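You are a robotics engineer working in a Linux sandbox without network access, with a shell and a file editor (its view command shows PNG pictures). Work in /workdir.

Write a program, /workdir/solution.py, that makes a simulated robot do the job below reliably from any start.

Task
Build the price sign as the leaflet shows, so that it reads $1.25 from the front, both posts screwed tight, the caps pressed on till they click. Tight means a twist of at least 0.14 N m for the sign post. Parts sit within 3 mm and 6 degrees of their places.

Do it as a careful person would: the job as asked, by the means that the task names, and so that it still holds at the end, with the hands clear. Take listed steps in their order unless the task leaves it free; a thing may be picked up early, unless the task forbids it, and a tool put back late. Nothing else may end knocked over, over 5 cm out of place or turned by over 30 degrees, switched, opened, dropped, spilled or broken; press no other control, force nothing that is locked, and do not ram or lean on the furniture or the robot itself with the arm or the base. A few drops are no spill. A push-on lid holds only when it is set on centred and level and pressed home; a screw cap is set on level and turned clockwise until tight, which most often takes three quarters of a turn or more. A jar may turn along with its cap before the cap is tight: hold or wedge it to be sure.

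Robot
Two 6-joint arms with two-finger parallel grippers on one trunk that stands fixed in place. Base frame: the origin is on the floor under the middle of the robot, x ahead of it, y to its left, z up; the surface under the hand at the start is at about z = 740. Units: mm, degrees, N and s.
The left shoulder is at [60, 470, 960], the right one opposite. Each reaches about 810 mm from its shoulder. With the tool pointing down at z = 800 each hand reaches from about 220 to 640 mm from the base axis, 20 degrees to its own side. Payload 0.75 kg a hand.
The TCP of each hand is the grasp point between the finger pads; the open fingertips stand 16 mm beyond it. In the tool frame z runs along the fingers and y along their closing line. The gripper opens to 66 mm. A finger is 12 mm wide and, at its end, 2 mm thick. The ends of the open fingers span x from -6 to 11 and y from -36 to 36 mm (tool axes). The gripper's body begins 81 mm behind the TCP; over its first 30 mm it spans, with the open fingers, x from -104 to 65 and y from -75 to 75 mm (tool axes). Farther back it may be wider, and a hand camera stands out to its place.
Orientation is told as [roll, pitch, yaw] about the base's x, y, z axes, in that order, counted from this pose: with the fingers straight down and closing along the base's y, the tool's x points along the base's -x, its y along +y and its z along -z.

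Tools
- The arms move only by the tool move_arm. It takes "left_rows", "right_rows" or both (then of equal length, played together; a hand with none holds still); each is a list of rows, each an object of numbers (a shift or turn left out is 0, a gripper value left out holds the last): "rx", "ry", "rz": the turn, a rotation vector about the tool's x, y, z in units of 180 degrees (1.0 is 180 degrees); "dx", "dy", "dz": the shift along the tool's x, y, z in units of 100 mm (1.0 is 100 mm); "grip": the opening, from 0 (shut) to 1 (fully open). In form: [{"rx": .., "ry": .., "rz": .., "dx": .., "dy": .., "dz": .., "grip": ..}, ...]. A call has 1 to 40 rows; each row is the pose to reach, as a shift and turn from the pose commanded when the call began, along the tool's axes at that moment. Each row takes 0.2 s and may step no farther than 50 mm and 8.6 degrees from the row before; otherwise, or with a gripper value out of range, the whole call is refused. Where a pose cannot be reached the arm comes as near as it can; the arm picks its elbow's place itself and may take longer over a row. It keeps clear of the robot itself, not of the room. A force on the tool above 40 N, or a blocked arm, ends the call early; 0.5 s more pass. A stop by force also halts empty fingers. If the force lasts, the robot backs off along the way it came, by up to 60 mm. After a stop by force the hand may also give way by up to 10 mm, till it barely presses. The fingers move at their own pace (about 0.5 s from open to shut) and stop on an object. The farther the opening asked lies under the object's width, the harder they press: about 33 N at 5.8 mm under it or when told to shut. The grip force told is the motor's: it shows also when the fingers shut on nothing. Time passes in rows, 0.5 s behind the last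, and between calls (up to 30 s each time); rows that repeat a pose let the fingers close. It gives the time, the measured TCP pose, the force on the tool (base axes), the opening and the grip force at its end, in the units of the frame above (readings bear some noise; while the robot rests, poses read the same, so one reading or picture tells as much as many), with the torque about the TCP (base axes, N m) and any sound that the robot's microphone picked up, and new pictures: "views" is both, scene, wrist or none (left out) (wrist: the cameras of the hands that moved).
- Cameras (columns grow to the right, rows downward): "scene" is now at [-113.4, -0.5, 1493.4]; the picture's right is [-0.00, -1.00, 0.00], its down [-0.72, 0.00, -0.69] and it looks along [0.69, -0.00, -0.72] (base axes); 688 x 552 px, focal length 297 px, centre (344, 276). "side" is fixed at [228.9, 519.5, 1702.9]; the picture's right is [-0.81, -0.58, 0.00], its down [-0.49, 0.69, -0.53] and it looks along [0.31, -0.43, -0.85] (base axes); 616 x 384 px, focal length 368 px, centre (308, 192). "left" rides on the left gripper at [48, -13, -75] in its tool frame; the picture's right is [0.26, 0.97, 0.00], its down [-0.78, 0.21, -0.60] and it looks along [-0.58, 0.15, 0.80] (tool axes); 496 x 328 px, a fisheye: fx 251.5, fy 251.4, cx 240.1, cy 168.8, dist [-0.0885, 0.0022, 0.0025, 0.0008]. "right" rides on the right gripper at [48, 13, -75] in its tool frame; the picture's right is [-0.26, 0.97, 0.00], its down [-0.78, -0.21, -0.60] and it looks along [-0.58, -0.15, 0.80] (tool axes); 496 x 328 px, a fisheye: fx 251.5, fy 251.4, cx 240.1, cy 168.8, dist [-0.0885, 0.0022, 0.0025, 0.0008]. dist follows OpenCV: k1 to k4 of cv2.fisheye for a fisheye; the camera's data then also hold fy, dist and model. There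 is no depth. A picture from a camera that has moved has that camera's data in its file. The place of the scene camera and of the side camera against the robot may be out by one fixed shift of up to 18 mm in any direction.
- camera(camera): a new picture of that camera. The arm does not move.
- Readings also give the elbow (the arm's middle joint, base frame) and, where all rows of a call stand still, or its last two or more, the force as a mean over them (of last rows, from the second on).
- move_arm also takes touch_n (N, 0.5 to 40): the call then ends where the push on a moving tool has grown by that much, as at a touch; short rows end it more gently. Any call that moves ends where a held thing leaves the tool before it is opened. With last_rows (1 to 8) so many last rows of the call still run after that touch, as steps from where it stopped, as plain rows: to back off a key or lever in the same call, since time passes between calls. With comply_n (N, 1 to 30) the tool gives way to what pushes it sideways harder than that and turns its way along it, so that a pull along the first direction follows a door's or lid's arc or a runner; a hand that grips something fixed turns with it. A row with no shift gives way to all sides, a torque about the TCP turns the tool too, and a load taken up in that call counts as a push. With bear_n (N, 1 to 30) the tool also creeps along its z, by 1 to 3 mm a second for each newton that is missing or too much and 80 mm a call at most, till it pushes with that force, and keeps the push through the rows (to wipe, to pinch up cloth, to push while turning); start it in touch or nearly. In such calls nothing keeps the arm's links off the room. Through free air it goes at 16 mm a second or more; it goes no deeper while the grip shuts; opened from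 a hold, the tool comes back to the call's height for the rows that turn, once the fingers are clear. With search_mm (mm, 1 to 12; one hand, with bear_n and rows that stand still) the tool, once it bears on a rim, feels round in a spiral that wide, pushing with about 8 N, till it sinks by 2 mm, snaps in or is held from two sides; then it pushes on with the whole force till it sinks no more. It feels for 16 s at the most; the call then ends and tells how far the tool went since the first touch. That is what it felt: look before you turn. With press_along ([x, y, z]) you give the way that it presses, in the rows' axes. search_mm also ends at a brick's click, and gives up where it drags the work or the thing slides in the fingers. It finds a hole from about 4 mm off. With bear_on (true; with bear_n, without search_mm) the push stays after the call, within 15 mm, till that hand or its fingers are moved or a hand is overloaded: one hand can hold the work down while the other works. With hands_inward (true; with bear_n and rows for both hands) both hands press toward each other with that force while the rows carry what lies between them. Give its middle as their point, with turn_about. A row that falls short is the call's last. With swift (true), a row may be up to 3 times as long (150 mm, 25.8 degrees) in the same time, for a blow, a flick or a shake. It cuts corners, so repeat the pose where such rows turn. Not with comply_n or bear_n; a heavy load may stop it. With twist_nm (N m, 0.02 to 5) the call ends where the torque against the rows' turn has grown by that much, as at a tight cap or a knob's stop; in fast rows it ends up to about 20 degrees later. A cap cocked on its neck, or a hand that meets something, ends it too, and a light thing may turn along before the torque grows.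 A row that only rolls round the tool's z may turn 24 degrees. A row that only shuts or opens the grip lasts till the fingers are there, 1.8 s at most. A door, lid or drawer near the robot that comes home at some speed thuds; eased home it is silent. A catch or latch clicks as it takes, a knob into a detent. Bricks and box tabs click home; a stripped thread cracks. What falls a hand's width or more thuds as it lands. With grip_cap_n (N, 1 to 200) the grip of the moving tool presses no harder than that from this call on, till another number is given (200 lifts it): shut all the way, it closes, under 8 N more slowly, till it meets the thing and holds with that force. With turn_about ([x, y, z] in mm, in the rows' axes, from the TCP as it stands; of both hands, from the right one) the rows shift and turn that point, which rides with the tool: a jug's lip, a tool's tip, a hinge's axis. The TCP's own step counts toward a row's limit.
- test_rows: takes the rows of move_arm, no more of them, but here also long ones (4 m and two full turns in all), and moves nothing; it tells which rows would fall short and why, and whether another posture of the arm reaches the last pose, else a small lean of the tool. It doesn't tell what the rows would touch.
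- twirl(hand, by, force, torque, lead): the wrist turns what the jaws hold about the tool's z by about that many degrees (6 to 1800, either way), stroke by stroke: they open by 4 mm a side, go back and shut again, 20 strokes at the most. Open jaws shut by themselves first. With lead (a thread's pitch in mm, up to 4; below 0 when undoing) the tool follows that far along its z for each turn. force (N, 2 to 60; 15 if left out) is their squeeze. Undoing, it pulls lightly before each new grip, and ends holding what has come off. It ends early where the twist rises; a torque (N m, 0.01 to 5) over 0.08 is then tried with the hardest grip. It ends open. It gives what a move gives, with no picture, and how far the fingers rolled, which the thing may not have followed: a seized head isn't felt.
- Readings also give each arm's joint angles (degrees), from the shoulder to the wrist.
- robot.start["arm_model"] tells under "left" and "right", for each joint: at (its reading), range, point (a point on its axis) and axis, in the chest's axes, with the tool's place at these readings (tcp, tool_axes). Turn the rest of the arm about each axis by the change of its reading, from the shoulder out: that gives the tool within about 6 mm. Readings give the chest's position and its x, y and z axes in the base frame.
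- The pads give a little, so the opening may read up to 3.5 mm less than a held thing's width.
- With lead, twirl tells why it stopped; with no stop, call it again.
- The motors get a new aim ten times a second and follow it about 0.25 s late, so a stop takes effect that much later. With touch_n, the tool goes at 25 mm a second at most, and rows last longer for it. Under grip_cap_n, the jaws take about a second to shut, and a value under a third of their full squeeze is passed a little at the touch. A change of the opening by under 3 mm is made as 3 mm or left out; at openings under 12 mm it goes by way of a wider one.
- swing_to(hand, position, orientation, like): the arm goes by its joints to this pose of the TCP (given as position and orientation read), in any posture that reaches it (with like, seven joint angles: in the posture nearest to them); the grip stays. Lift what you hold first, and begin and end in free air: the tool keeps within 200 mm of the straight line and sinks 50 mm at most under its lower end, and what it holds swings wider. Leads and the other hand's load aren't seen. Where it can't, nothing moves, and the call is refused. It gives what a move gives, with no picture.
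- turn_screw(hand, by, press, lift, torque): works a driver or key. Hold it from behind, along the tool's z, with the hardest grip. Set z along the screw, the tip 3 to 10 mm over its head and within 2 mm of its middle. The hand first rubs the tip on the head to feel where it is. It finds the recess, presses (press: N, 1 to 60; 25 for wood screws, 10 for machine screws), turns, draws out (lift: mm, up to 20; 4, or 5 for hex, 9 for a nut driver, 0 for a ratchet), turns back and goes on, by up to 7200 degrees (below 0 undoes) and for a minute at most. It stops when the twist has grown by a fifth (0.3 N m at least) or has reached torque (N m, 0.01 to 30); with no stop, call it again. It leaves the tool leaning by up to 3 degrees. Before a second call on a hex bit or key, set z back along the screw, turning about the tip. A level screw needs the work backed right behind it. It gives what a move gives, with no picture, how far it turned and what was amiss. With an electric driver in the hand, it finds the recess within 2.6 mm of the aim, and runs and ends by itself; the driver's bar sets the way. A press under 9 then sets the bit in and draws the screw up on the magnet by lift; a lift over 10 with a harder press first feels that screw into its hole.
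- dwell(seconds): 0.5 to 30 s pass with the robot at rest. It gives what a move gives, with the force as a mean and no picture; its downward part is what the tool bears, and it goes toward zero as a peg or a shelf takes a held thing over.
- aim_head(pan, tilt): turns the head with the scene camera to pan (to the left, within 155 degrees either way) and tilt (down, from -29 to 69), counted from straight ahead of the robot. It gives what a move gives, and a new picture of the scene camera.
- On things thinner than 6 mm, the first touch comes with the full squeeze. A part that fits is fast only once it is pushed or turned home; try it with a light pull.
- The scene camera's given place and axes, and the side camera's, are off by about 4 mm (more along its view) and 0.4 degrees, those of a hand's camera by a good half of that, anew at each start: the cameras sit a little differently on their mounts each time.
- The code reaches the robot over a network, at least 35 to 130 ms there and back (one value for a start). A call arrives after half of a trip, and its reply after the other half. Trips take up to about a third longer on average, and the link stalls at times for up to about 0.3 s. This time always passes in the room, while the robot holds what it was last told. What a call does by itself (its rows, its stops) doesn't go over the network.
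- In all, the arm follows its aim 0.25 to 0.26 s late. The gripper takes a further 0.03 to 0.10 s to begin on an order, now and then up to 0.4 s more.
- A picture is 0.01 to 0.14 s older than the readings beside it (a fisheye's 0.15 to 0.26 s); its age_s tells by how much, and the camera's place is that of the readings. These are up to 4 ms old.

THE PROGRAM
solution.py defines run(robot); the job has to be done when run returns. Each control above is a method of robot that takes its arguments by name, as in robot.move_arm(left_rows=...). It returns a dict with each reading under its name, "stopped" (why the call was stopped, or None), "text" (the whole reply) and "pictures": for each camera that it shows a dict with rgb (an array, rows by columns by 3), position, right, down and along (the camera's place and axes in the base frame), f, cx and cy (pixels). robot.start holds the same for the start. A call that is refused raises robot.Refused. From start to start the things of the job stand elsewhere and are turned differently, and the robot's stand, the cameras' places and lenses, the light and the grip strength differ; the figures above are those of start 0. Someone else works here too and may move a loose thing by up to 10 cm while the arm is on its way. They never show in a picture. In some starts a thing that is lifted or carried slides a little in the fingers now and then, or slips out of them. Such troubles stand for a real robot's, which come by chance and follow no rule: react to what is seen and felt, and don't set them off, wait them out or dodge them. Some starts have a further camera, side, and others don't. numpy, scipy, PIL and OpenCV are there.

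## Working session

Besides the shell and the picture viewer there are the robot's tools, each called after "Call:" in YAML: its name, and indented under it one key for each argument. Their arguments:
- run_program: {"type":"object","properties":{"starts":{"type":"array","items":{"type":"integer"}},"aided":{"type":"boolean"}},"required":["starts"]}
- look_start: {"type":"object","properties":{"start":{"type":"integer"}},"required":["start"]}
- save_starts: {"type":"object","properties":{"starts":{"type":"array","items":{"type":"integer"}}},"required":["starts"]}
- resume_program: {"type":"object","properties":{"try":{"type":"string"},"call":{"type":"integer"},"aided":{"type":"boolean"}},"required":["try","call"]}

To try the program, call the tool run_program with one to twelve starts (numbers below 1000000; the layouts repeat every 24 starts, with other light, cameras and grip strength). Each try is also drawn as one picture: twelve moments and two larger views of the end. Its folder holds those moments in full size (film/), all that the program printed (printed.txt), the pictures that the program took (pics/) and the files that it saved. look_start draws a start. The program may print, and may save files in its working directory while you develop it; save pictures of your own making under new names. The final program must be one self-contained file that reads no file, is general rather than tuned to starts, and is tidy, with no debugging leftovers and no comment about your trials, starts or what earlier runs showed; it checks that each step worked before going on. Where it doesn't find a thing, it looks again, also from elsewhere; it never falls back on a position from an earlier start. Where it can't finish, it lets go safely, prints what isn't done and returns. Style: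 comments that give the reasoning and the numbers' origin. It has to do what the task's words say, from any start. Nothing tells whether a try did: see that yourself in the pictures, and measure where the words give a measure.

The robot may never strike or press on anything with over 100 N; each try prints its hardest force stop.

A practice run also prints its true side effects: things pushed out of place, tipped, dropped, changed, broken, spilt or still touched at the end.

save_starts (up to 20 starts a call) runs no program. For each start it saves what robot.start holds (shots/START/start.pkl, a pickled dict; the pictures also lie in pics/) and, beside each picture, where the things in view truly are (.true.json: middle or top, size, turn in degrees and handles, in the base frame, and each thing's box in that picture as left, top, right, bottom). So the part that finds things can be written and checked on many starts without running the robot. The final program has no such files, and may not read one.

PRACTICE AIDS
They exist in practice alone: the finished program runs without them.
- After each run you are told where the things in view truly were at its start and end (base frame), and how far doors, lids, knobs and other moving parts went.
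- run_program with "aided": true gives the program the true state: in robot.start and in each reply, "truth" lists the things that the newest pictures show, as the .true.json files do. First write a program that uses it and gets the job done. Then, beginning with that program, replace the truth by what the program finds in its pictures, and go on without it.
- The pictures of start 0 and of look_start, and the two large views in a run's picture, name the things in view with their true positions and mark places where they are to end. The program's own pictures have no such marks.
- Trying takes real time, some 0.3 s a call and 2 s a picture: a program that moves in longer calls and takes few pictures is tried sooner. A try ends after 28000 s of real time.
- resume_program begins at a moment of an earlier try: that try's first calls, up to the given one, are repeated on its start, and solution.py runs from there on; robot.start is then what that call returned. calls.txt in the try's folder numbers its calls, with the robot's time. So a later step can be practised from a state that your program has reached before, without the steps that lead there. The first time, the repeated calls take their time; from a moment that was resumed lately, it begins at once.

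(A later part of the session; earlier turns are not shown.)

```bash
cd /workdir && cat src/i_finding.py
```

```text
# ---------------------------------------------------------------------------
# Finding things: colours say where a thing may be, its edges whether it is there.
# ---------------------------------------------------------------------------

# The table between the robot's deck, the leaflets, the neighbouring kit and the wall.
TABLE_GRID = np.array(list(itertools.product(np.arange(205, 745, 4.0), np.arange(-480, 700, 4.0), [TABLE])))


def likeness(view, camera):
    """For each stuff a picture that tells from 0 to 1 how much a pixel looks like it.
    Colours count against the table's, which takes out the light's strength and cast."""
    pixels = view.project(carry(inverse(camera.pose), TABLE_GRID[::23]))
    u, v = np.round(pixels[view.sees(pixels)]).astype(int).T
    smooth = cv2.GaussianBlur(view.rgb, (0, 0), 0.8) + 8
    table = smooth[v, u][smooth[v, u, 0] > 1.1 * smooth[v, u, 2]]  # wood is the only large thing redder than blue
    r, g, b = np.log(smooth / (np.median(table, 0) if len(table) else 128)).transpose(2, 0, 1)
    blue, red, yellow = ramp(b - r, 0.65, 0.95), ramp(r - g, 0.25, 0.55), ramp(g - b, 0.3, 0.6)
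    grey = np.maximum(ramp(b - r, 0.1, 0.25) * ramp(-r, 0.1, 0.3), ramp(-g, 0.55, 0.85))
    return {BLUE: blue, RED: red, YELLOW: yellow, WHITE: ramp(b, 0.2, 0.4) * (1 - blue), DARK: grey * (1 - blue) * (1 - red)}


def covered(view, camera, small, large):
    """The pixels on which these solids are seen, with a margin."""
    mask, back = np.zeros((view.height, view.width), np.uint8), inverse(camera.pose)
    for shape, place in small:
        points = carry(back @ place, shape.skin)
        points = points[unit(points)[:, 2] > 0.3]
        if len(points):
            cv2.fillConvexPoly(mask, cv2.convexHull(np.round(view.project(points)).astype(np.int32)), 1)
    rows, columns = np.mgrid[0:view.height:4, 0:view.width:4]
    far = view.rays(np.c_[columns.ravel(), rows.ravel()] + 1.5) * 2000
    for shape, place in large:
        there = inverse(back @ place)
        hidden = shape.hides(there[:3, 3], carry(there, far), 0).reshape(rows.shape)
        mask |= np.kron(hidden, np.ones((4, 4), np.uint8))[:view.height, :view.width]
    return (cv2.dilate(mask, np.ones((5, 5), np.uint8)) > 0) | ~view.usable


UNSEEN = 0.3  # what a hidden point counts, between the 0 of a wrong look and the 1 of the right one


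def peaks(scores, places, most):
    """The best few (score, place) that lie apart."""
    found = []
    while len(found) < most and scores.max(initial=0) > 0.42:
        found.append((scores.max(), places[scores.argmax()]))
        scores = np.where(length(places - found[-1][1]) < 25, 0, scores)
    return found


def colour_sightings(view, camera, like, hidden, points, rests, grid, most):
    """The few (score, pose) at which a thing's points fall best on its colour. rests are the ways in which
    it may lie at the origin, grid the places to try."""
    back = inverse(camera.pose)
    image = cv2.GaussianBlur(np.where(hidden, UNSEEN, like).astype(np.float32), (0, 0), 0.8)
    wide = cv2.dilate(image, np.ones((7, 7), np.uint8))

    def values(image, P):
        P = carry(back, P)
        return np.where(P[..., 2] > 20, view.sample(image, view.project(P)), UNSEEN).mean(1)

    found, kept = [], []
    for rest in rests:
        turned = carry(rest, points)
        places = grid[np.concatenate([values(wide, part[:, None] + turned[:6]) > 0.5 for part in np.array_split(grid, 4)])]
        if len(places):
            places = places[::len(places) // 8000 + 1]
            scores = values(image, places[:, None] + turned)
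            found += [(score, shifted(rest, at)) for score, at in peaks(scores, places, most)]
    for score, place in sorted(found, key=lambda item: -item[0]):
        if len(kept) < most and all(length(carry(place, points) - carry(other, points)).mean() > 12 for _, other in kept):
            kept.append((score, place))
    return kept


def post_sightings(view, camera, hidden, grid, most):
    """Chrome has no colour of its own: the few (score, pose) at which a post's sides fall best on edges."""
    level = np.log(cv2.GaussianBlur(view.rgb, (0, 0), 0.7) + 12)
    du, dv = (cv2.Sobel(level, cv2.CV_32F, *order, scale=1 / 8) for order in ((1, 0), (0, 1)))
    # For each of twelve directions, where an edge runs that way rather than across it.
    edges = np.array([cv2.dilate(ramp(length(c * du + s * dv) - 1.5 * length(c * dv - s * du), 0.005, 0.04), np.ones((2, 2)))
                      for c, s in zip(np.cos(np.arange(12) * np.pi / 12), np.sin(np.arange(12) * np.pi / 12))])
    edges[:, hidden] = UNSEEN
    back = inverse(camera.pose)
    grid = grid[view.sees(view.project(carry(back, grid + 20 * UP))) & (carry(back, grid)[:, 2] > 20)]
    side, scores = unit(np.cross(UP, grid - camera.pose[:3, 3])), np.zeros(len(grid))
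    rows = SHAPES["post"].rounds[::4, 2:4]
    for radius, z in rows:
        ends = [view.project(carry(back, grid + s * radius * side + z * UP)) for s in (-1, 1)]
        direction = np.round(np.arctan2(*(ends[1] - ends[0]).T[::-1]) * 12 / np.pi).astype(int) % 12
        for u, v in (np.ceil(end).astype(int).T for end in ends):
            scores += edges[direction, v.clip(0, view.height - 1), u.clip(0, view.width - 1)] / (2 * len(rows))
    return [(score, pose(at)) for score, at in peaks(scores, grid, most)]


def scattered(points):
    return np.random.default_rng(0).permutation(points)[:90]


def turns(angles):
    return [pose(R=rot_z(angle)) for angle in angles]


# For each kind: its stuff, points that show this stuff, and how it may stand on the table.
# The rack and the stand, which face the robot, are known by the plain rims of the tiles and of the red card in them.
LOOKS = {
    "rack": (YELLOW, scattered([np.add(at, (0.84 * x, -3, z)) for kind, at in CONTENTS["rack"]
                                for x in (SHAPES[kind].low[0], SHAPES[kind].high[0]) for z in range(18, 72, 9)]),
             turns(range(-130, -49, 4))),
    "stand": (RED, scattered([(x, 20, z) for x in range(-88, 89, 11)
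                              for z in (21 if abs(x) > 70 else 74 - 14 * (x / 95) ** 2, 81 - 14 * (x / 95) ** 2)]),
              turns(range(-130, -49, 8))),
    "base": (BLUE, scattered(SHAPES["base"].skin * 0.96), turns(range(0, 180, 4))),
    "tile rail": (DARK, scattered(SHAPES["tile rail"].skin * (1, 0.8, 0.9)), turns(range(0, 180, 3))),
    "grooved rail": (DARK, scattered(SHAPES["grooved rail"].skin * (1, 0.8, 0.9)), turns(range(0, 180, 3))),
    "cap": (RED, scattered(SHAPES["cap"].skin * 0.8), turns([0])),
    "post": (CHROME, None, None),
}
# The stuffs for which each kind could be taken.
MISTAKEN = {"base": (DARK,), "rack": (DARK,), "stand": (DARK,), "tile rail": (DARK, CHROME),
            "grooved rail": (DARK, CHROME), "tile": (YELLOW, DARK, CHROME), "point tile": (YELLOW, DARK, CHROME),
            "cap": (RED,), "header card": (RED, WHITE, DARK), "foot card": (WHITE, DARK), "post": ()}
# Slots that tell the base's front from its back, and the tile rail from the grooved one: points in the
# slots, and the steps from there to points that are plain on either.
MARKS = {"base": ([(x, FOOT_SLOT_Y, BASE_TOP - 1) for x in range(-14, 15, 4)], [(0, -2 * FOOT_SLOT_Y, 0)]),
         "tile rail": ([(x, 0, 19) for x in (-86, -80, -74, -4, 4, 74, 80, 86)], [(0, -7.5, 1), (0, 7.5, 1)])}


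def in_sight(view, camera, points, hiders):
    """The pixels of points in the room, and which of them the picture shows."""
    P = carry(inverse(camera.pose), points)
    pixels = view.project(P)
    seen = (P[:, 2] > 5) & view.sees(pixels)
    for shape, place in hiders:
        back = inverse(place)
        seen[seen] = ~shape.hides(carry(back, camera.pose[:3, 3]), carry(back, points[seen]), 0.5)
    return pixels, seen


def slot_contrast(view, camera, kind, place, hiders):
    """How much darker, as a logarithm, a base's or rail's marks are than plain; None if they are hidden."""
    points, steps = MARKS["base" if kind == "base" else "tile rail"]
    points = np.add(points, (0, 0, 2 * (kind == "grooved rail")))
    levels, seen = [], True
    for step in [(0, 0, 0)] + steps:
        pixels, shown = in_sight(view, camera, carry(place, points + step), hiders)
        levels.append(np.log(view.sample(view.rgb, pixels[None])[0].mean(1) + 8))
        seen = seen & shown
    return float(np.mean((np.mean(levels[1:], 0) - levels[0])[seen])) if np.sum(seen) >= 4 else None


# The middle lines of the price's characters, in mm on a tile's face.
STROKES = {"$": [(7, 11), (4, 16), (-3, 16), (-7, 11), (-5, 5), (5, -5), (7, -11), (3, -16), (-4, -16), (-7, -11)],
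           "1": [(-4, 12), (3, 17), (3, -18)],
           "2": [(-7, 10), (-4, 17), (3, 17), (7, 11), (5, 3), (-6, -13), (-7, -17), (8, -17)],
           "5": [(7, 17), (-6, 17), (-6, 1), (0, 5), (6, 1), (7, -10), (3, -17), (-3, -17), (-7, -10)]}


def read_tile(view, camera, tile, hiders):
    """How well a tile's face matches each character; nothing if the face is hidden."""
    x, z = np.meshgrid(np.arange(-16, 17.0), np.arange(69, 13, -1.0))
    points = carry(tile.pose, np.c_[x.ravel(), np.full(x.size, -TILE_THICK / 2), z.ravel()])
    pixels, seen = in_sight(view, camera, points, hiders)
    if seen.mean() < 0.95:
        return {}
    level = np.log(view.sample(view.rgb, pixels.reshape(*x.shape, 2))[..., 0] + 8)
    ink, scores = (np.percentile(level, 85, axis=1, keepdims=True) - level).astype(np.float32), {}
    for sign, stroke in STROKES.items():
        glyph = cv2.polylines(np.zeros((48, 26), np.float32), [np.array(stroke) * (1, -1) + (13, 24)], False, 1, 3)
        scores[sign] = cv2.matchTemplate(ink, cv2.GaussianBlur(glyph, (0, 0), 1.3), cv2.TM_CCOEFF_NORMED).max()
    return scores


STATION_HEIGHT = 995.0  # the fingers then pass 90 mm above the tallest loose thing
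SWEEP = [np.array([x, y, TABLE]) for x in (540.0, 360.0) for y in (300.0, 100.0, -100.0, -300.0, 500.0)]


class Finding(Room):
    def __init__(self, robot):
        super().__init__(robot)
        self.head, self.views = None, []

    def expect(self, kind):
        """A thing of the kit that is yet to be found."""
        body = self.add(kind, pose(), np.zeros(6))
        body.lost = True
        for part, at in CONTENTS.get(kind, ()):
            self.add(part, pose(at), sigmas((2, 1, 0.6) if kind == "stand" else (0.5, 0.4, 0.3), (1.5, 0.4, 0.5)), body)
        return body

    def overview(self):
        view = View(self.robot.camera(camera="scene")["pictures"]["scene"])
        if self.head is None:
            self.head = self.belief.add(Body("camera", view.given), sigmas(9.0, 0.4))
        return view, self.head

    def lay(self, body, place, shift, angle):
        """The body lies on the table at place, give or take so many mm and degrees."""
        self.belief.put(body, None, place, np.zeros(6))
        self.belief.loosen(body, on_table(body, shift, angle))

    def sightings(self, body, view, camera):
        stuff, points, rests = LOOKS[body.kind]
        known = [other for other in self.bodies if not other.missing]
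        small = [(other.shape, other.pose) for other in known if stuff in MISTAKEN[other.kind]]
        small += [solid for arm in self.arms.values() if arm is not camera.parent for solid in arm.solids()]
        large = FIXTURES + [(NEIGHBOUR_KIT, rack.pose) for rack in known if rack.kind == "rack"]
        hidden = covered(view, camera, small, large)
        if stuff == CHROME:
            grid = TABLE_GRID
            for other in known:
                at, shape = carry(inverse(other.pose), grid), other.shape
                grid = grid[np.any((at < shape.low - 9) | (at > shape.high + 9), 1)]
            return post_sightings(view, camera, hidden, grid, 8)
        view.likeness = view.likeness or likeness(view, camera)
        return colour_sightings(view, camera, view.likeness[stuff], hidden, points, rests, TABLE_GRID, 5)

    def search(self, body, view, camera):
        """Looks for a lost body all over one picture."""
        hiders, shape = self.hiders(camera, body, True), self.whole(body)
        old, finds = (body.parent, body.place), []
        facing = body.pose[:3, 0] if self.riders(body) else None
        for score, place in self.sightings(body, view, camera):
            self.lay(body, place, *((15.0, 6.0) if body.kind == "stand" else (5.0, 3.0)))
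            match = self.belief.match(view, camera, body, hiders, shape=shape)
            # A far cap is too small for its edges to tell; chrome, which has only edges, must show them well.
            share = match.share if match else score * (body.kind == "cap")
            if share > (0.76 if body.kind == "post" else 0.5) and share + score > 1.1:
                place = place @ nudge(match.moved) if match else place
                if body.kind == "base" and facing is not None:  # what is built on it may hide its slot
                    place = place @ pose(R=rot_z(180 * (place[:3, 0] @ facing < 0)))
                else:
                    place = self.made_out(body, place, view, camera, hiders)
                finds += [] if place is None else [(share + score, place)]
        if not finds:
            self.belief.put(body, *old, sigmas(3.0, 3.0))
            body.lost = True
            return False
        place = max(finds, key=lambda find: find[0])[1]
        body.place, body.checked = place, False
        self.lay(body, standing(*place[:2, 3], yaw_of(place)), 10.0 + length(place[:3, 3] - camera.pose[:3, 3]) / 200, 2.5)
        match = self.belief.match(view, camera, body, hiders, shape=shape)
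        if match and match.share > 0.5:
            self.belief.accept(match, camera, body)
        return True

    def made_out(self, body, place, view, camera, hiders):
        """The pose of a find, a base's turned to have its slot in front; None if the find stands in another thing
        or is the other rail."""
        others = [(other.shape, other.pose) for other in self.bodies if not other.missing and not other.rides_on(body)]
        if clearance([(body.shape, place)], others, 1) < -4:
            return None
        if body.kind != "base" and not body.kind.endswith("rail"):
            return place
        contrast = slot_contrast(view, camera, body.kind, place, hiders)
        if contrast is None:
            return None
        if body.kind == "base":
            return place @ pose(R=rot_z(180 * (contrast < 0))) if abs(contrast) > 0.15 else None
        # The tile rail's slots are darker by 0.7 and more; the grooved rail is plain there to within 0.1.
        return place if (contrast > 0.35) == (body.kind == "tile rail") else None

    def review(self, views):
        """Fits all that the pictures (view, camera) show, and notes which loose things are no longer where they were.
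        Gives for each body in view the best share of its outline that was found."""
        shares, plain = {}, set()
        for view, camera in views:
            for body, match in self.study(view, camera).items():
                shares[body] = max(match.share, shares.get(body, 0.0))
                plain |= {body} if len(match.outline.pixels) > (18 if body.kind == "cap" else 45) else set()
        for body in plain:
            body.checked |= shares[body] > (0.68 if body.kind == "post" else 0.55)
            vouched = any(shares[other] > 0.6 for other in plain if other.rides_on(body))
            if body.parent is None and shares[body] < (0.25 if body.checked else 0.42) and not vouched:
                body.lost = True
        # A false find may have been drawn onto a true one.
        for one, other in itertools.combinations([body for body in self.bodies if body.parent is None and not body.lost], 2):
            if length((one.pose - other.pose)[:2, 3]) < 15:
                one.lost = other.lost = True
        return shares

    def look(self, *arms):
        self.call("dwell", seconds=0.5)  # the pictures are a quarter of a second old
        self.views = [(self.picture(arm), arm.camera) for arm in arms]
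        return self.review(self.views)

    def search_all(self, views):
        for kind in LOOKS:
            for body in self.all(kind):
                # The red card would pass for a cap.
                if body.lost and not (kind == "cap" and self.all("stand")[0].lost):
                    any(self.search(body, *view) for view in views)

    def peer(self, point, tried, yaws=range(-120, 121, 30)):
        """Looks down on a point between a hand's fingers, from a place that is not among those tried for it."""
        options = []
        for arm, yaw, ahead in itertools.product(self.arms.values(), yaws, (140, 70, 200)):
            at = point[:2] - ahead * rot_z(yaw)[:2, 0]
            for height in (STATION_HEIGHT, STATION_HEIGHT + 60):
                q = arm.aim(pose((*at, height), tool_axes(yaw)), 1)
                new = min([length(at - old) for aim, old in tried if length(aim - point) < 60] + [160])
                if reserve(q) > 5 and new > 60:
                    cost = (np.abs(q - arm.q).max() / 90 + abs(ahead - 140) / 100 + (height - STATION_HEIGHT) / 50
                            + 3 * bool(arm.held) - new / 60)
                    options.append((cost, at, arm, q))
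        for _, at, arm, q in sorted(options, key=lambda option: option[0]):
            if self.room(arm, q, self.obstacles(arm, other_arm=False), 25) >= 25:
                tried.append((point, at))
                self.travel(arm, q, None if arm.held else FULL_OPENING)
                return self.look(arm)
        self.views = []
        return {}

    def find(self, patience):
        """Looks from ever more places until all loose things are found and have been seen from close by."""
        tried, swept, misses, overviewed = [], [], collections.Counter(), False
        for _ in range(patience):
            self.search_all(self.views)
            doubtful = [body for body in self.bodies if body.parent is None and (body.lost or not body.checked)]
            if not doubtful:
                return
            # Posts first, since the arms keep clear only of those that they know.
            body = min(doubtful, key=lambda body: (body.lost, body.kind != "post"))
            if not body.lost:
                share = self.peer(body.pose[:3, 3], tried).get(body, 0.0)
                misses[body] += 1
                if not body.checked and misses[body] % 3 == 0:
                    body.checked, body.lost = share > 0.5, share <= 0.5
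            elif not overviewed:
                for arm in self.arms.values():
                    self.withdraw(arm)
                self.views, overviewed = [self.overview()], True
            else:
                # Where it was seen last, then ever farther from there.
                last = body.pose[:3, 3] * (1, 1, 0) + TABLE * UP
                points = SWEEP + [last] * int(last[0] > 0)
                swept.append(min(points, key=lambda point: length(point - last) * (last[0] > 0)
                                 + 250 * sum(length(point - old) < 1 for old in swept)))
                self.peer(swept[-1], tried)

    def read_tiles(self, rack):
        """The tile for each character of the price."""
        tiles, tried, read = self.all("tile"), [], {}
        for x in (0, -50, 50, 0, -50, 50):
            facing = int(yaw_of(rack.pose)) + 90
            shares = self.peer(carry(rack.pose, (x, 30, 0)), tried, (facing, facing - 20, facing + 20))
            for (view, camera), tile in itertools.product(self.views, tiles):
                scores = read_tile(view, camera, tile, self.hiders(camera, tile)) if shares.get(tile, 0) > 0.6 else {}
                sign = max(scores, key=scores.get, default=None)
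                # The right character matches by about 0.9, the most similar wrong one by 0.75.
                if sign and scores[sign] > read.get(sign, (0.82, None))[0]:
                    read[sign] = scores[sign], tile
            if len({tile for _, tile in read.values()}) == len(STROKES):
                return {".": self.all("point tile")[0], **{sign: tile for sign, (_, tile) in read.items()}}
        raise Stuck("the tiles cannot be read")
```

```bash
cd /workdir && cat src/k_site.py src/l_fitting.py
```

```text
# ---------------------------------------------------------------------------
# Bringing the base to where both arms can work on it. It is too wide for the fingers,
# so it is slid over the table by its studs.
# ---------------------------------------------------------------------------

# The left arm must stand upright over both studs, and the right one must face the slots.
SITE = (355.0, 118.0, -28.0)
STUDS = np.array([(-STUD_X, STUD_Y), (STUD_X, STUD_Y)])
BASE_HALF = np.array([132.0, 47.5])
FRICTION_RADIUS = 131.0  # the base rubs on its corners; this decides how it swings behind a stud
SLIDING_FORCE = 9.0
REGRIP_COST, CLEARING_COST = 200.0, 400.0  # in mm of sliding


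def on_base(states, points):
    """Where points of the base lie for each of its states (x, y, yaw)."""
    c, s = np.cos(np.radians(states[:, 2:3])), np.sin(np.radians(states[:, 2:3]))
    x, y = np.asarray(points, float).T
    return np.stack([states[:, 0:1] + c * x - s * y, states[:, 1:2] + s * x + c * y], -1)


def from_base(states, points):
    """For each state of the base, how far each point lies from it."""
    c, s = np.cos(np.radians(states[:, 2:3])), np.sin(np.radians(states[:, 2:3]))
    x, y = points[:, 0] - states[:, 0:1], points[:, 1] - states[:, 1:2]
    return np.hypot(np.maximum(np.abs(c * x + s * y) - BASE_HALF[0], 0),
                    np.maximum(np.abs(c * y - s * x) - BASE_HALF[1], 0))


BASE_CORNERS = BASE_HALF * [(1, 1), (1, -1), (-1, -1), (-1, 1)]


def upright_span(arm):
    """How far from its shoulder a stud may be for the arm to rise straight off the post on it, which takes
    the TCP to 190 mm over the table. The arm's errors change this by about 10 mm."""
    shoulder = SHOULDER[arm.hand][:2]
    way = unit(on_base(np.array([SITE]), STUDS)[0, 1] - shoulder)
    return next((span for span in range(578, 562, -1)
                 if reserve(arm.aim(pose((*(shoulder + (span + 1) * way), TABLE + 190), tool_axes()), 1)) >= 0), 562)


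def site_reserve(states, span):
    """By how many mm a state of the base is within what the later steps need."""
    left = span - length(on_base(states, STUDS) - SHOULDER["left"][:2]).max(1)
    wrists = on_base(states, [(x, STUD_Y - 141) for x in SLOT_X[::4]])  # the right one's, pitched by 45 degrees
    right = 548 - length(wrists - SHOULDER["right"][:2]).max(1)  # the screwing draws the base up to 18 mm away
    deck = on_base(states, BASE_CORNERS)[..., 0].min(1) - 200
    return np.min([left, right, deck, 2 * (20 - np.abs(wrap(states[:, 2] - SITE[2])))], 0)


def slides():
    """Short pulls at either stud: the stud, the pull's length, and, in the base's frame,
    the base's step (x, y, yaw) and the force that it takes (x, y)."""
    found = []
    for stud, reach, angle in itertools.product((0, 1), (24.0, 9.0), np.radians(COMPASS)):
        across = np.array([-STUDS[stud, 1], STUDS[stud, 0]])
        pull = reach * np.array([np.cos(angle), np.sin(angle)])
        # Dry friction: the base turns by the pull's moment over the friction radius squared.
        force = np.linalg.solve(np.eye(2) + np.outer(across, across) / FRICTION_RADIUS ** 2, pull)
        yaw = np.degrees(across @ force / FRICTION_RADIUS ** 2)
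        found.append((stud, reach, *(STUDS[stud] + pull - rot_z(yaw)[:2, :2] @ STUDS[stud]), yaw,
                      *(SLIDING_FORCE * force / np.hypot(length(force), across @ force / FRICTION_RADIUS))))
    return np.array(found)


SLIDES = slides()


def plan_slide(start, span, fixed, loose, barred):
    """A* over the base's states. loose lists (points, berth, is tall) of things that can be cleared away;
    no stud can be taken near the points in barred. Gives the states, the slides between them,
    and the indices of the things in the way."""
    steps, first = SLIDES, np.array([start])
    berths = [min(berth, from_base(first, points).min() - 2) for points, berth, _ in loose]
    wall = min(12, from_base(first, fixed).min() - 2)
    deck = min(205, on_base(first, BASE_CORNERS)[..., 0].min() - 2)
    site = on_base(np.array([SITE]), STUDS)
    nodes = np.zeros((1000000, 9))  # x, y, yaw, stud, things hit (bits), cost, parent, is a goal, last slide
    nodes[0], count = (*start, -1, 0, 0, -1, 0, 0), 1
    cheapest = np.full((100, 100, 72, 2), np.inf)  # for cells of 10 mm and 5 degrees
    waiting, guesses = np.array([0]), np.zeros(1)
    while len(waiting) and count < len(nodes) - 300 * len(steps):
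        order = np.argsort(guesses)
        now = min(300, np.sum(guesses <= guesses[order[0]] + 25))
        batch, waiting, guesses = waiting[order[:now]], waiting[order[now:]], guesses[order[now:]]
        if nodes[batch, 7].any():
            way = [nodes[batch[nodes[batch, 7] > 0][0]]]
            while way[0][6] >= 0:
                way.insert(0, nodes[int(way[0][6])])
            way = np.array(way)
            return way[:, :3], steps[way[1:, 8].astype(int)], [i for i in range(len(loose)) if int(way[-1, 4]) >> i & 1]
        old, step = np.repeat(nodes[batch], len(steps), 0), np.tile(steps, (len(batch), 1))
        new = np.c_[on_base(nodes[batch], steps[:, 2:4]).reshape(-1, 2), old[:, 2] + step[:, 4], step[:, 0], old[:, 4:6],
                    np.repeat(batch, len(steps)), 0 * old[:, 0], np.tile(np.arange(len(steps)), len(batch))]
        taken, held = (np.where(step[:, :1] == 0, *on_base(states, STUDS).swapaxes(0, 1)) for states in (old, new))
        reach = np.min([length(np.array([taken, held]) - SHOULDER[hand][:2]).max(0) for hand in HANDS], 0)
        # The fingers have to be set anew for another stud, and also where the force takes another line.
        change = 1 - np.abs(np.sum(unit(step[:, 5:]) * unit(steps[old[:, 8].astype(int), 5:]), 1))
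        new[:, 5] += (step[:, 1] * (1 + np.maximum(reach - 570, 0) / 60) + 2
                      + REGRIP_COST * np.where(old[:, 3] == step[:, 0], 0.6 * np.sqrt(np.abs(change)), 1))
        cells = np.ravel_multi_index(np.round(new[:, :4] / (10, 10, 5, 1)).astype(int).T, cheapest.shape, "wrap")
        corners = on_base(new, BASE_CORNERS)[..., 0]
        keep = ((new[:, 5] < cheapest.flat[cells] - 10) & (reach < 700) & (held[:, 0] > 245) & (corners.min(1) > deck)
                & (corners.max(1) < 740))
        for point in barred:
            keep &= (old[:, 3] == step[:, 0]) | (length(held - point) > 60)
        keep[keep] = from_base(new[keep], fixed).min(1) > wall
        new, held, cells = new[keep], held[keep], cells[keep]
        studs, hit = on_base(new, STUDS), new[:, 4].astype(int)
        goal = site_reserve(new, span) > (span - 546) / 4  # half of the best that there is
        for i, (points, berth, tall) in enumerate(loose):
            near = from_base(new, points).min(1) < np.where(goal, berth + 6, berths[i])
            if tall:  # in the way of the hand as well
                near |= np.where(goal, length(studs - points.mean(0)).min(1), length(held - points.mean(0))) < 80
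            new[:, 5] += CLEARING_COST * (near & (hit >> i & 1 == 0))
            hit |= near.astype(int) << i
        new[:, 4], new[:, 7] = hit, goal
        order = np.argsort(new[:, 5])
        order = order[np.unique(cells[order], return_index=True)[1]]
        order = order[new[order, 5] < cheapest.flat[cells[order]] - 10]
        cheapest.flat[cells[order]] = new[order, 5]
        new, fresh = new[order], count + np.arange(len(order))
        nodes[fresh], count = new, count + len(order)
        # A degree of turn takes about 4 mm of pull.
        ahead = np.maximum(1.3 * (length(studs[order] - site).max(1) - 25), 4.5 * (np.abs(wrap(new[:, 2] - SITE[2])) - 15))
        waiting, guesses = np.r_[waiting, fresh], np.r_[guesses, new[:, 5] + np.maximum(ahead, 0)]
    raise Stuck("the base has no way to its working place")


def thinned(points, cell=14.0):
    return points[np.unique(np.round(points / cell), axis=0, return_index=True)[1]]


class Siting(Handling):
    def place_base(self, base):
        barred, cleared = [], []
        for _ in range(30):
            loose = [body for body in self.bodies if body.parent is None and body.kind in GRIPS]
            if any(body.lost for body in (base, *loose)):
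                raise Stuck("something is no longer where it was")
            things = [(thinned(footprint(body)), 24 if body.kind == "post" else 14, body.kind == "post") for body in loose]
            start, span = state_of(base.pose), upright_span(self.left)
            if site_reserve(start[None], span)[0] > 0:
                return
            fixed = thinned(np.vstack([footprint(body) for body in self.all("rack", "stand")]), 25)
            states, steps, hit = plan_slide(start, span, fixed, things, barred)
            swept = thinned(on_base(states, base.shape.skin[:, :2]).reshape(-1, 2))
            if hit:
                self.clear_away(min((loose[i] for i in hit), key=lambda body: body.kind != "post"), swept)
            elif not self.pull(base, states, steps):
                # A post may stand where the hand would have to be; if not, the stud is out of reach.
                stud = on_base(start[None], STUDS)[0, int(steps[0, 0])]
                post = min(self.all("post"), key=lambda post: (post in cleared, length(stud - post.pose[:2, 3])))
                if post in cleared or length(stud - post.pose[:2, 3]) > 230:
                    barred.append(stud)
                else:
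                    cleared.append(post)
                    self.clear_away(post, swept)
        raise Stuck("the base does not come to its working place")

    def clear_away(self, part, swept):
        self.relocate(part, swept, (380, 400) if part.kind in ROUND else (300, -20))

    def stud_grip(self, base, places, steps):
        """The (number of steps, arm, grip) that gets the base farthest."""
        options = []
        for arm, yaw, pitch in itertools.product(self.arms.values(), range(0, 360, 15), (0, 20, 35, 48)):
            grip = Grip((*STUDS[int(steps[0, 0])], 25.5 + pitch / 40), yaw, pitch, 9 + pitch / 30, 7.6, 24, pitch / 20)
            # Pulled along the pads rather than across them, the stud creeps by up to 13 % of the way.
            along = np.abs(steps[:, 5:] @ rot_z(yaw)[:2, 0]) / SLIDING_FORCE
            creep = np.cumsum(steps[:, 1] * 0.13 * np.maximum(along - 0.35, 0.03) / 0.55)
            path = [arm.aim(places[0] @ grip.place, 1)]
            for place in places[1:1 + np.sum(creep < 4)]:
                q = arm.aim(place @ grip.place, 1)
                if min(reserve(q), reserve(path[0])) < 4 or np.abs(q - path[-1]).max() > 45:
                    break
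                path.append(q)
            if len(path) > 1:
                score = len(path) - grip.cost / 3 - creep[len(path) - 2] / 3 - abs(path[0][5]) / 300
                options.append((score, path, arm, grip))
        best = (-99.0, 0, None, None)
        for score, path, arm, grip in sorted(options, key=lambda option: -option[0]):
            if score > best[0] and self.ease_of_taking(arm, base, base.pose, grip) is not None:
                obstacles = self.obstacles(arm, [base], other_arm=False)
                free = next((i for i, q in enumerate(path) if not self.can_pull(arm, q, obstacles)), len(path)) - 1
                if free > 0 and score + 1 + free - len(path) > best[0]:
                    best = (score + 1 + free - len(path), free, arm, grip)
        return best[1:]

    def can_pull(self, arm, q, obstacles):
        """Whether the hand has room in a posture, and also on its way there or back, where it is open."""
        way = [(joints(arm.hand, forward(arm.hand, q) @ pose((0, 0, -back))), opening, needed)
               for back, opening, needed in ((0, 8, 10), (35, 32, 5), (70, FULL_OPENING, 5))]
        return all(at is None or self.room(arm, at, obstacles, needed, opening) >= needed for at, opening, needed in way)

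    def pull(self, base, states, steps):
        """Slides the base through as many of the states as one grip on a stud allows."""
        other = (steps[:, 0] != steps[0, 0]) | (np.abs(states[1:, 2] - states[0, 2]) > 75)
        steps = steps[:np.argmax(np.r_[other, True])]
        places = [standing(*state) for state in states[:len(steps) + 1]]
        count, arm, grip = self.stud_grip(base, places, steps)
        if arm is None:
            return False
        self.make_room(arm, [joints(arm.hand, place @ grip.place) for place in places[:count + 1]])
        self.close_in(arm, base, grip)
        self.clasp(arm, grip, "stud")
        seat, now = inverse(base.pose) @ arm.pose, base.pose @ inverse(places[0])
        effort, stopped = 1.0, None
        for i in list(range(count)) + [count - 1]:
            goal = now @ places[i + 1] @ seat
            q, force = arm.aim(goal), places[i][:3, :2] @ steps[i, 5:]
            stopped = q is None or self.follow(arm, [q], 70, push=effort * force, free=False)
            if stopped:
                break
            # The force is only known roughly: go by how far the hand is left behind.
            strain = give(arm.hand, q, force) / np.sqrt(SOFTNESS)
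            effort = np.clip(effort + 0.7 * ((q - arm.q) / np.sqrt(SOFTNESS)) @ strain / (strain @ strain), 0.3, 1.8)
        self.relax(arm)
        self.grip(arm, grip.opening)
        self.lay(base, standing(*state_of(arm.pose @ inverse(seat))), 8.0, 6.0)
        self.back_off(arm, 70)
        self.grip(arm, FULL_OPENING)
        self.confirm(base, arm)
        return True


# ---------------------------------------------------------------------------
# Fitting a held part into its seat, watched by both hands' cameras.
# ---------------------------------------------------------------------------

class Seat:
    """A part's place on the thing that carries it. It begins to enter so many mm above that place,
    with the points of its underside that lie at these x."""

    def __init__(self, parent, point, entry, ends=(0.0,)):
        self.parent, self.place, self.entry, self.ends = parent, pose(point), entry, ends

    def pose(self, height=0.0):
        return self.parent.pose @ self.place @ pose(UP * height)

    def miss(self, part):
        return gap(self.pose(), part.pose)

    def heights(self, part):
        return carry(inverse(self.pose()) @ part.pose, [(x, 0, 0) for x in self.ends])[:, 2]

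    def spin_like(self, place):
        self.place = self.place @ pose(R=rot_z(30 * round(yaw_of(inverse(self.pose()) @ place) / 30)))


# Where a watching hand has the thing that it watches, in its tool's frame: ahead of the open fingers.
WATCHED_AT = ((25, 0, 80), (15, 0, 115), (0, 0, 160), (0, 0, 210), (-25, 0, 75))
# The aims (x, y, yaw) of one try after the other. The holes have 0.7 mm of play, and the pictures may be as far out.
DITHER = ((0, 0, 0), (0, 0, 0), (0.6, 0, 0), (-0.6, 0, 0), (0, 0.6, 0), (0, -0.6, 0), (0, 0, 0.3), (0, 0, -0.3),
          (1.2, 0, 0), (-1.2, 0, 0))

HOVER = 7.0  # mm over a rim from which a part is lined up; a move may miss by half of that
NUDGES = 3


class Fitting(Siting):
    def watch(self, worker, tools, point):
        """Stations the free hand where its camera sees a point across the working hand's line of sight."""
        arm = self.other(worker)
        postures = [q for q in (worker.aim(T, 1) for T in tools) if q is not None]
        busy = [solid for q in postures for solid in worker.solids(q, FULL_OPENING)]
        sight = unit((point - (tools[0] @ worker.camera.place)[:3, 3]) * (1, 1, 0))
        screens = busy + [(body.shape, body.pose) for body in self.bodies if body is not worker.held]
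        stations = [arm.q] + [arm.aim(pose(point, tool_axes(yaw, pitch)) @ pose(np.negative(at)), 1)
                              for yaw in range(0, 360, 15) for pitch in (20, 35, 50, 62) for at in WATCHED_AT]

        def worth(q):
            camera = arm.pose_at(q) @ arm.camera.place
            ray = point - camera[:3, 3]
            if unit(ray) @ camera[:3, 2] < 0.8:
                return 0.0
            # It should look down a little, to see the rims of holes; staying put saves a move.
            return ((0.15 + abs(np.cross(sight, unit(ray * (1, 1, 0)))[2])) * ramp(-unit(ray)[2], -0.2, 0.4) / length(ray)
                    * (1.1 if q is arm.q else 1))

        obstacles, blocked = self.obstacles(arm, other_arm=False), 0
        for q in sorted((q for q in stations if reserve(q) > 3), key=worth, reverse=True):
            eye = (arm.pose_at(q) @ arm.camera.place)[:3, 3]
            near = point + 16 * unit(eye - point)
            if (self.room(arm, q, obstacles, 25) < 25 or clearance(arm.solids(q), busy, 30) < 30
                    or any(shape.hides(carry(inverse(T), eye), carry(inverse(T), [near]), 2)[0] for shape, T in screens)):
                continue
            if q is arm.q:
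                return
            # If the working arm bars the way to one station after another, it is passed more closely.
            path = blocked < 8 and self.route(arm, q, blocked < 3)
            if path:
                if self.follow(arm, path, 200 if blocked < 3 else 100, FULL_OPENING):
                    raise Stuck("the %s arm was stopped on its way" % arm.hand)
                return
            blocked += 1
        self.make_room(worker, postures)

    def bring(self, arm, seat, watched=(0, 0, 0), lean=pose()):
        """Carries the held part to just above its seat; watched is the point of it that the other hand looks at."""
        def goal(height):
            return self.tool_for(arm, seat.pose(seat.entry) @ lean @ pose(UP * height))

        def room(height):
            q = arm.aim(goal(height))
            return -99.0 if reserve(q) < -5 else self.room(arm, q, obstacles, 16) - height / 50

        # A long move may end 10 mm off, so it ends where the part has most room: for a tile, over its neighbour.
        obstacles = self.obstacles(arm, other_arm=False)
        height = max((14, 22, 40, 60, 78), key=room)
        self.travel(arm, goal(height), onward=height)
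        self.watch(arm, [goal(10), goal(-min(seat.entry, 15) * (lean[2, 2] > 0.99))], carry(seat.pose(seat.entry), watched))
        self.check_seat(arm, seat)
        if height > 22:  # it has to pass close by its neighbours
            self.steer(arm, goal(height - 4), 2.0, 1.5)
        self.slide(arm, goal(HOVER), 50)
        if length(gap(arm.pose, goal(HOVER))[:3]) > 12:
            raise Stuck("the %s ran into something" % arm.held.kind)

    def check_seat(self, arm, seat, jolted=True):
        self.check_hold(arm, self.other(arm), jolted=jolted)
        if seat.parent.missing:
            raise Stuck("the %s is not where it was" % seat.parent.kind)

    def enter(self, arm, seat, rim, depth, lean=pose()):
        """Lowers the held part past the rim that is so high above its place, to so many mm below that.
        The arm is so soft that a miss presses with a few newtons only."""
        part = arm.held
        for aside in DITHER:
            def mouth():
                return seat.pose(rim) @ standing(*aside, z=0)

            def goal(height, shift=(0, 0, 0)):
                return self.tool_for(arm, mouth() @ standing(*shift, z=height) @ lean)

            for looks in range(3):
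                self.check_seat(arm, seat, jolted=looks == 0)
                if self.steer(arm, goal(HOVER), 3.0, 1.0, 1):
                    break
            self.slide(arm, goal(HOVER / 2), 30)
            self.slide(arm, goal(-depth), 20, free=False)
            for nudges in range(NUDGES + 1):
                self.check_seat(arm, seat)
                miss = gap(mouth(), part.pose @ inverse(lean))
                if seat.heights(part).max() < rim - depth / 2 and length(miss[:2]) < 3.5:
                    return
                if nudges == NUDGES or length(miss[:3]) > 5:
                    break
                if part.kind.endswith("tile") and miss[2] < -0.6:
                    miss[1] = 0  # its low corner is in: a push against the slot's wall would only jam it
                # Moves scatter by about a millimetre. But slid over the rim, on past the mouth, the part drops in
                # as it passes; a newton aside overcomes the rubbing of a newton or two downward.
                way = -unit(miss[:2])
                beyond = (*(way - miss[:2] / 2), -1.5 * miss[5])
                path = [arm.aim(goal(height, beyond)) for height in (miss[2] - 2, -depth)]
                if any(q is None for q in path):
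                    break
                self.follow(arm, path, 12, push=mouth()[:3, :2] @ way - UP, free=False)
            self.slide(arm, goal(HOVER), 40, free=False)
        raise Stuck("the %s does not go in" % part.kind)

    def leave(self, arm, seat, opening, back):
        part = arm.held
        self.relax(arm)
        self.let_go(arm, opening)
        self.rest_in(part, seat)
        self.back_off(arm, back)

    def rest_in(self, part, seat):
        """The part has been let go in its seat, where it may have stuck on the way down."""
        self.belief.put(part, seat.parent, seat.place, sigmas((0.6, 0.6, 3.0), (1.5, 1.5, 0 if part.kind in ROUND else 1.0)))
        self.belief.loosen(self.base, on_table(self.base, 0.3, 0.15))

    def is_home(self, part, seat):
        """Looks whether a part is all the way down in its seat, whose walls then keep it within the 3 mm and
        6 degrees that are allowed."""
        self.confirm(part, *self.arms.values())
        miss, heights = seat.miss(part), seat.heights(part)
        return length(miss[:2]) < 5 and -5 < heights.min() and heights.max() < 2.0 and length(miss[3:5]) < 8

    def press(self, arm, force):
        """Pushes straight down where the hand is, harder and harder. Tells whether something clicked."""
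        clicks = self.clicks
        for newtons in np.arange(6, force + 1, 5):
            stopped = self.follow(arm, [arm.q], 50, push=-newtons * UP, free=False) or self.play(arm, [arm.command] * 2)
            if stopped or self.clicks > clicks:
                break
        self.relax(arm)
        return self.clicks > clicks

    def press_on(self, part, x, force):
        """Presses on a part's top with the fingertips; on a dome they stand apart, so as not to slide off."""
        top, gape = part.shape.high[2], 8 * (part.kind == "cap")
        pokes = [Grip((x, 0, top), yaw, pitch, FINGERTIP, 0, gape, pitch / 15) for yaw in COMPASS for pitch in (0, 15, 30)]
        options = [(self.ease_of_taking(arm, part, part.pose, poke), arm, poke)
                   for arm in self.arms.values() for poke in pokes]
        options = [(ease - poke.cost, arm, poke) for ease, arm, poke in options if ease is not None]
        if not options:
            raise Stuck("no hand can press on the %s" % part.kind)
        _, arm, poke = max(options, key=lambda option: option[0])

        def goal(back):
            return part.pose @ poke.place @ pose((0, 0, -back))

        self.approach(arm, goal, (35, 20), 30)
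        self.confirm(part, arm)
        self.slide(arm, goal(5), 50, gape)
        self.steer(arm, goal(3), 1.0, 1.0, 3)
        self.slide(arm, goal(-1), 25, free=False)
        clicked = self.press(arm, force)
        self.belief.loosen(part, np.diag(sigmas((0.3, 0.3, 3.0), (1.0, 1.0, 0.0)) ** 2))
        self.back_off(arm, 35)
        self.grip(arm, FULL_OPENING)
        self.watch(arm, [arm.pose], carry(part.pose, (x, 0, top / 2)))
        return clicked

    def settle(self, part, seat):
        """Makes sure that a part has gone all the way down, pressing on its higher end if it has not."""
        forces = [6, 12]
        while not self.is_home(part, seat):
            if not forces:
                raise Stuck("the %s does not sit in its place" % part.kind)
            self.press_on(part, 0.7 * seat.ends[seat.heights(part).argmax()], forces.pop(0))
        self.fix_in(part, seat)

    def fix_in(self, part, seat):
        tilts = (0.3, 0.1, 0.2) if part.kind.endswith("rail") else (1.5, 0.5, 0.5)  # flat things can lean in their slots
        self.belief.pin(part, seat.place, sigmas((0.4, 0.4, 0.2), tilts))
```

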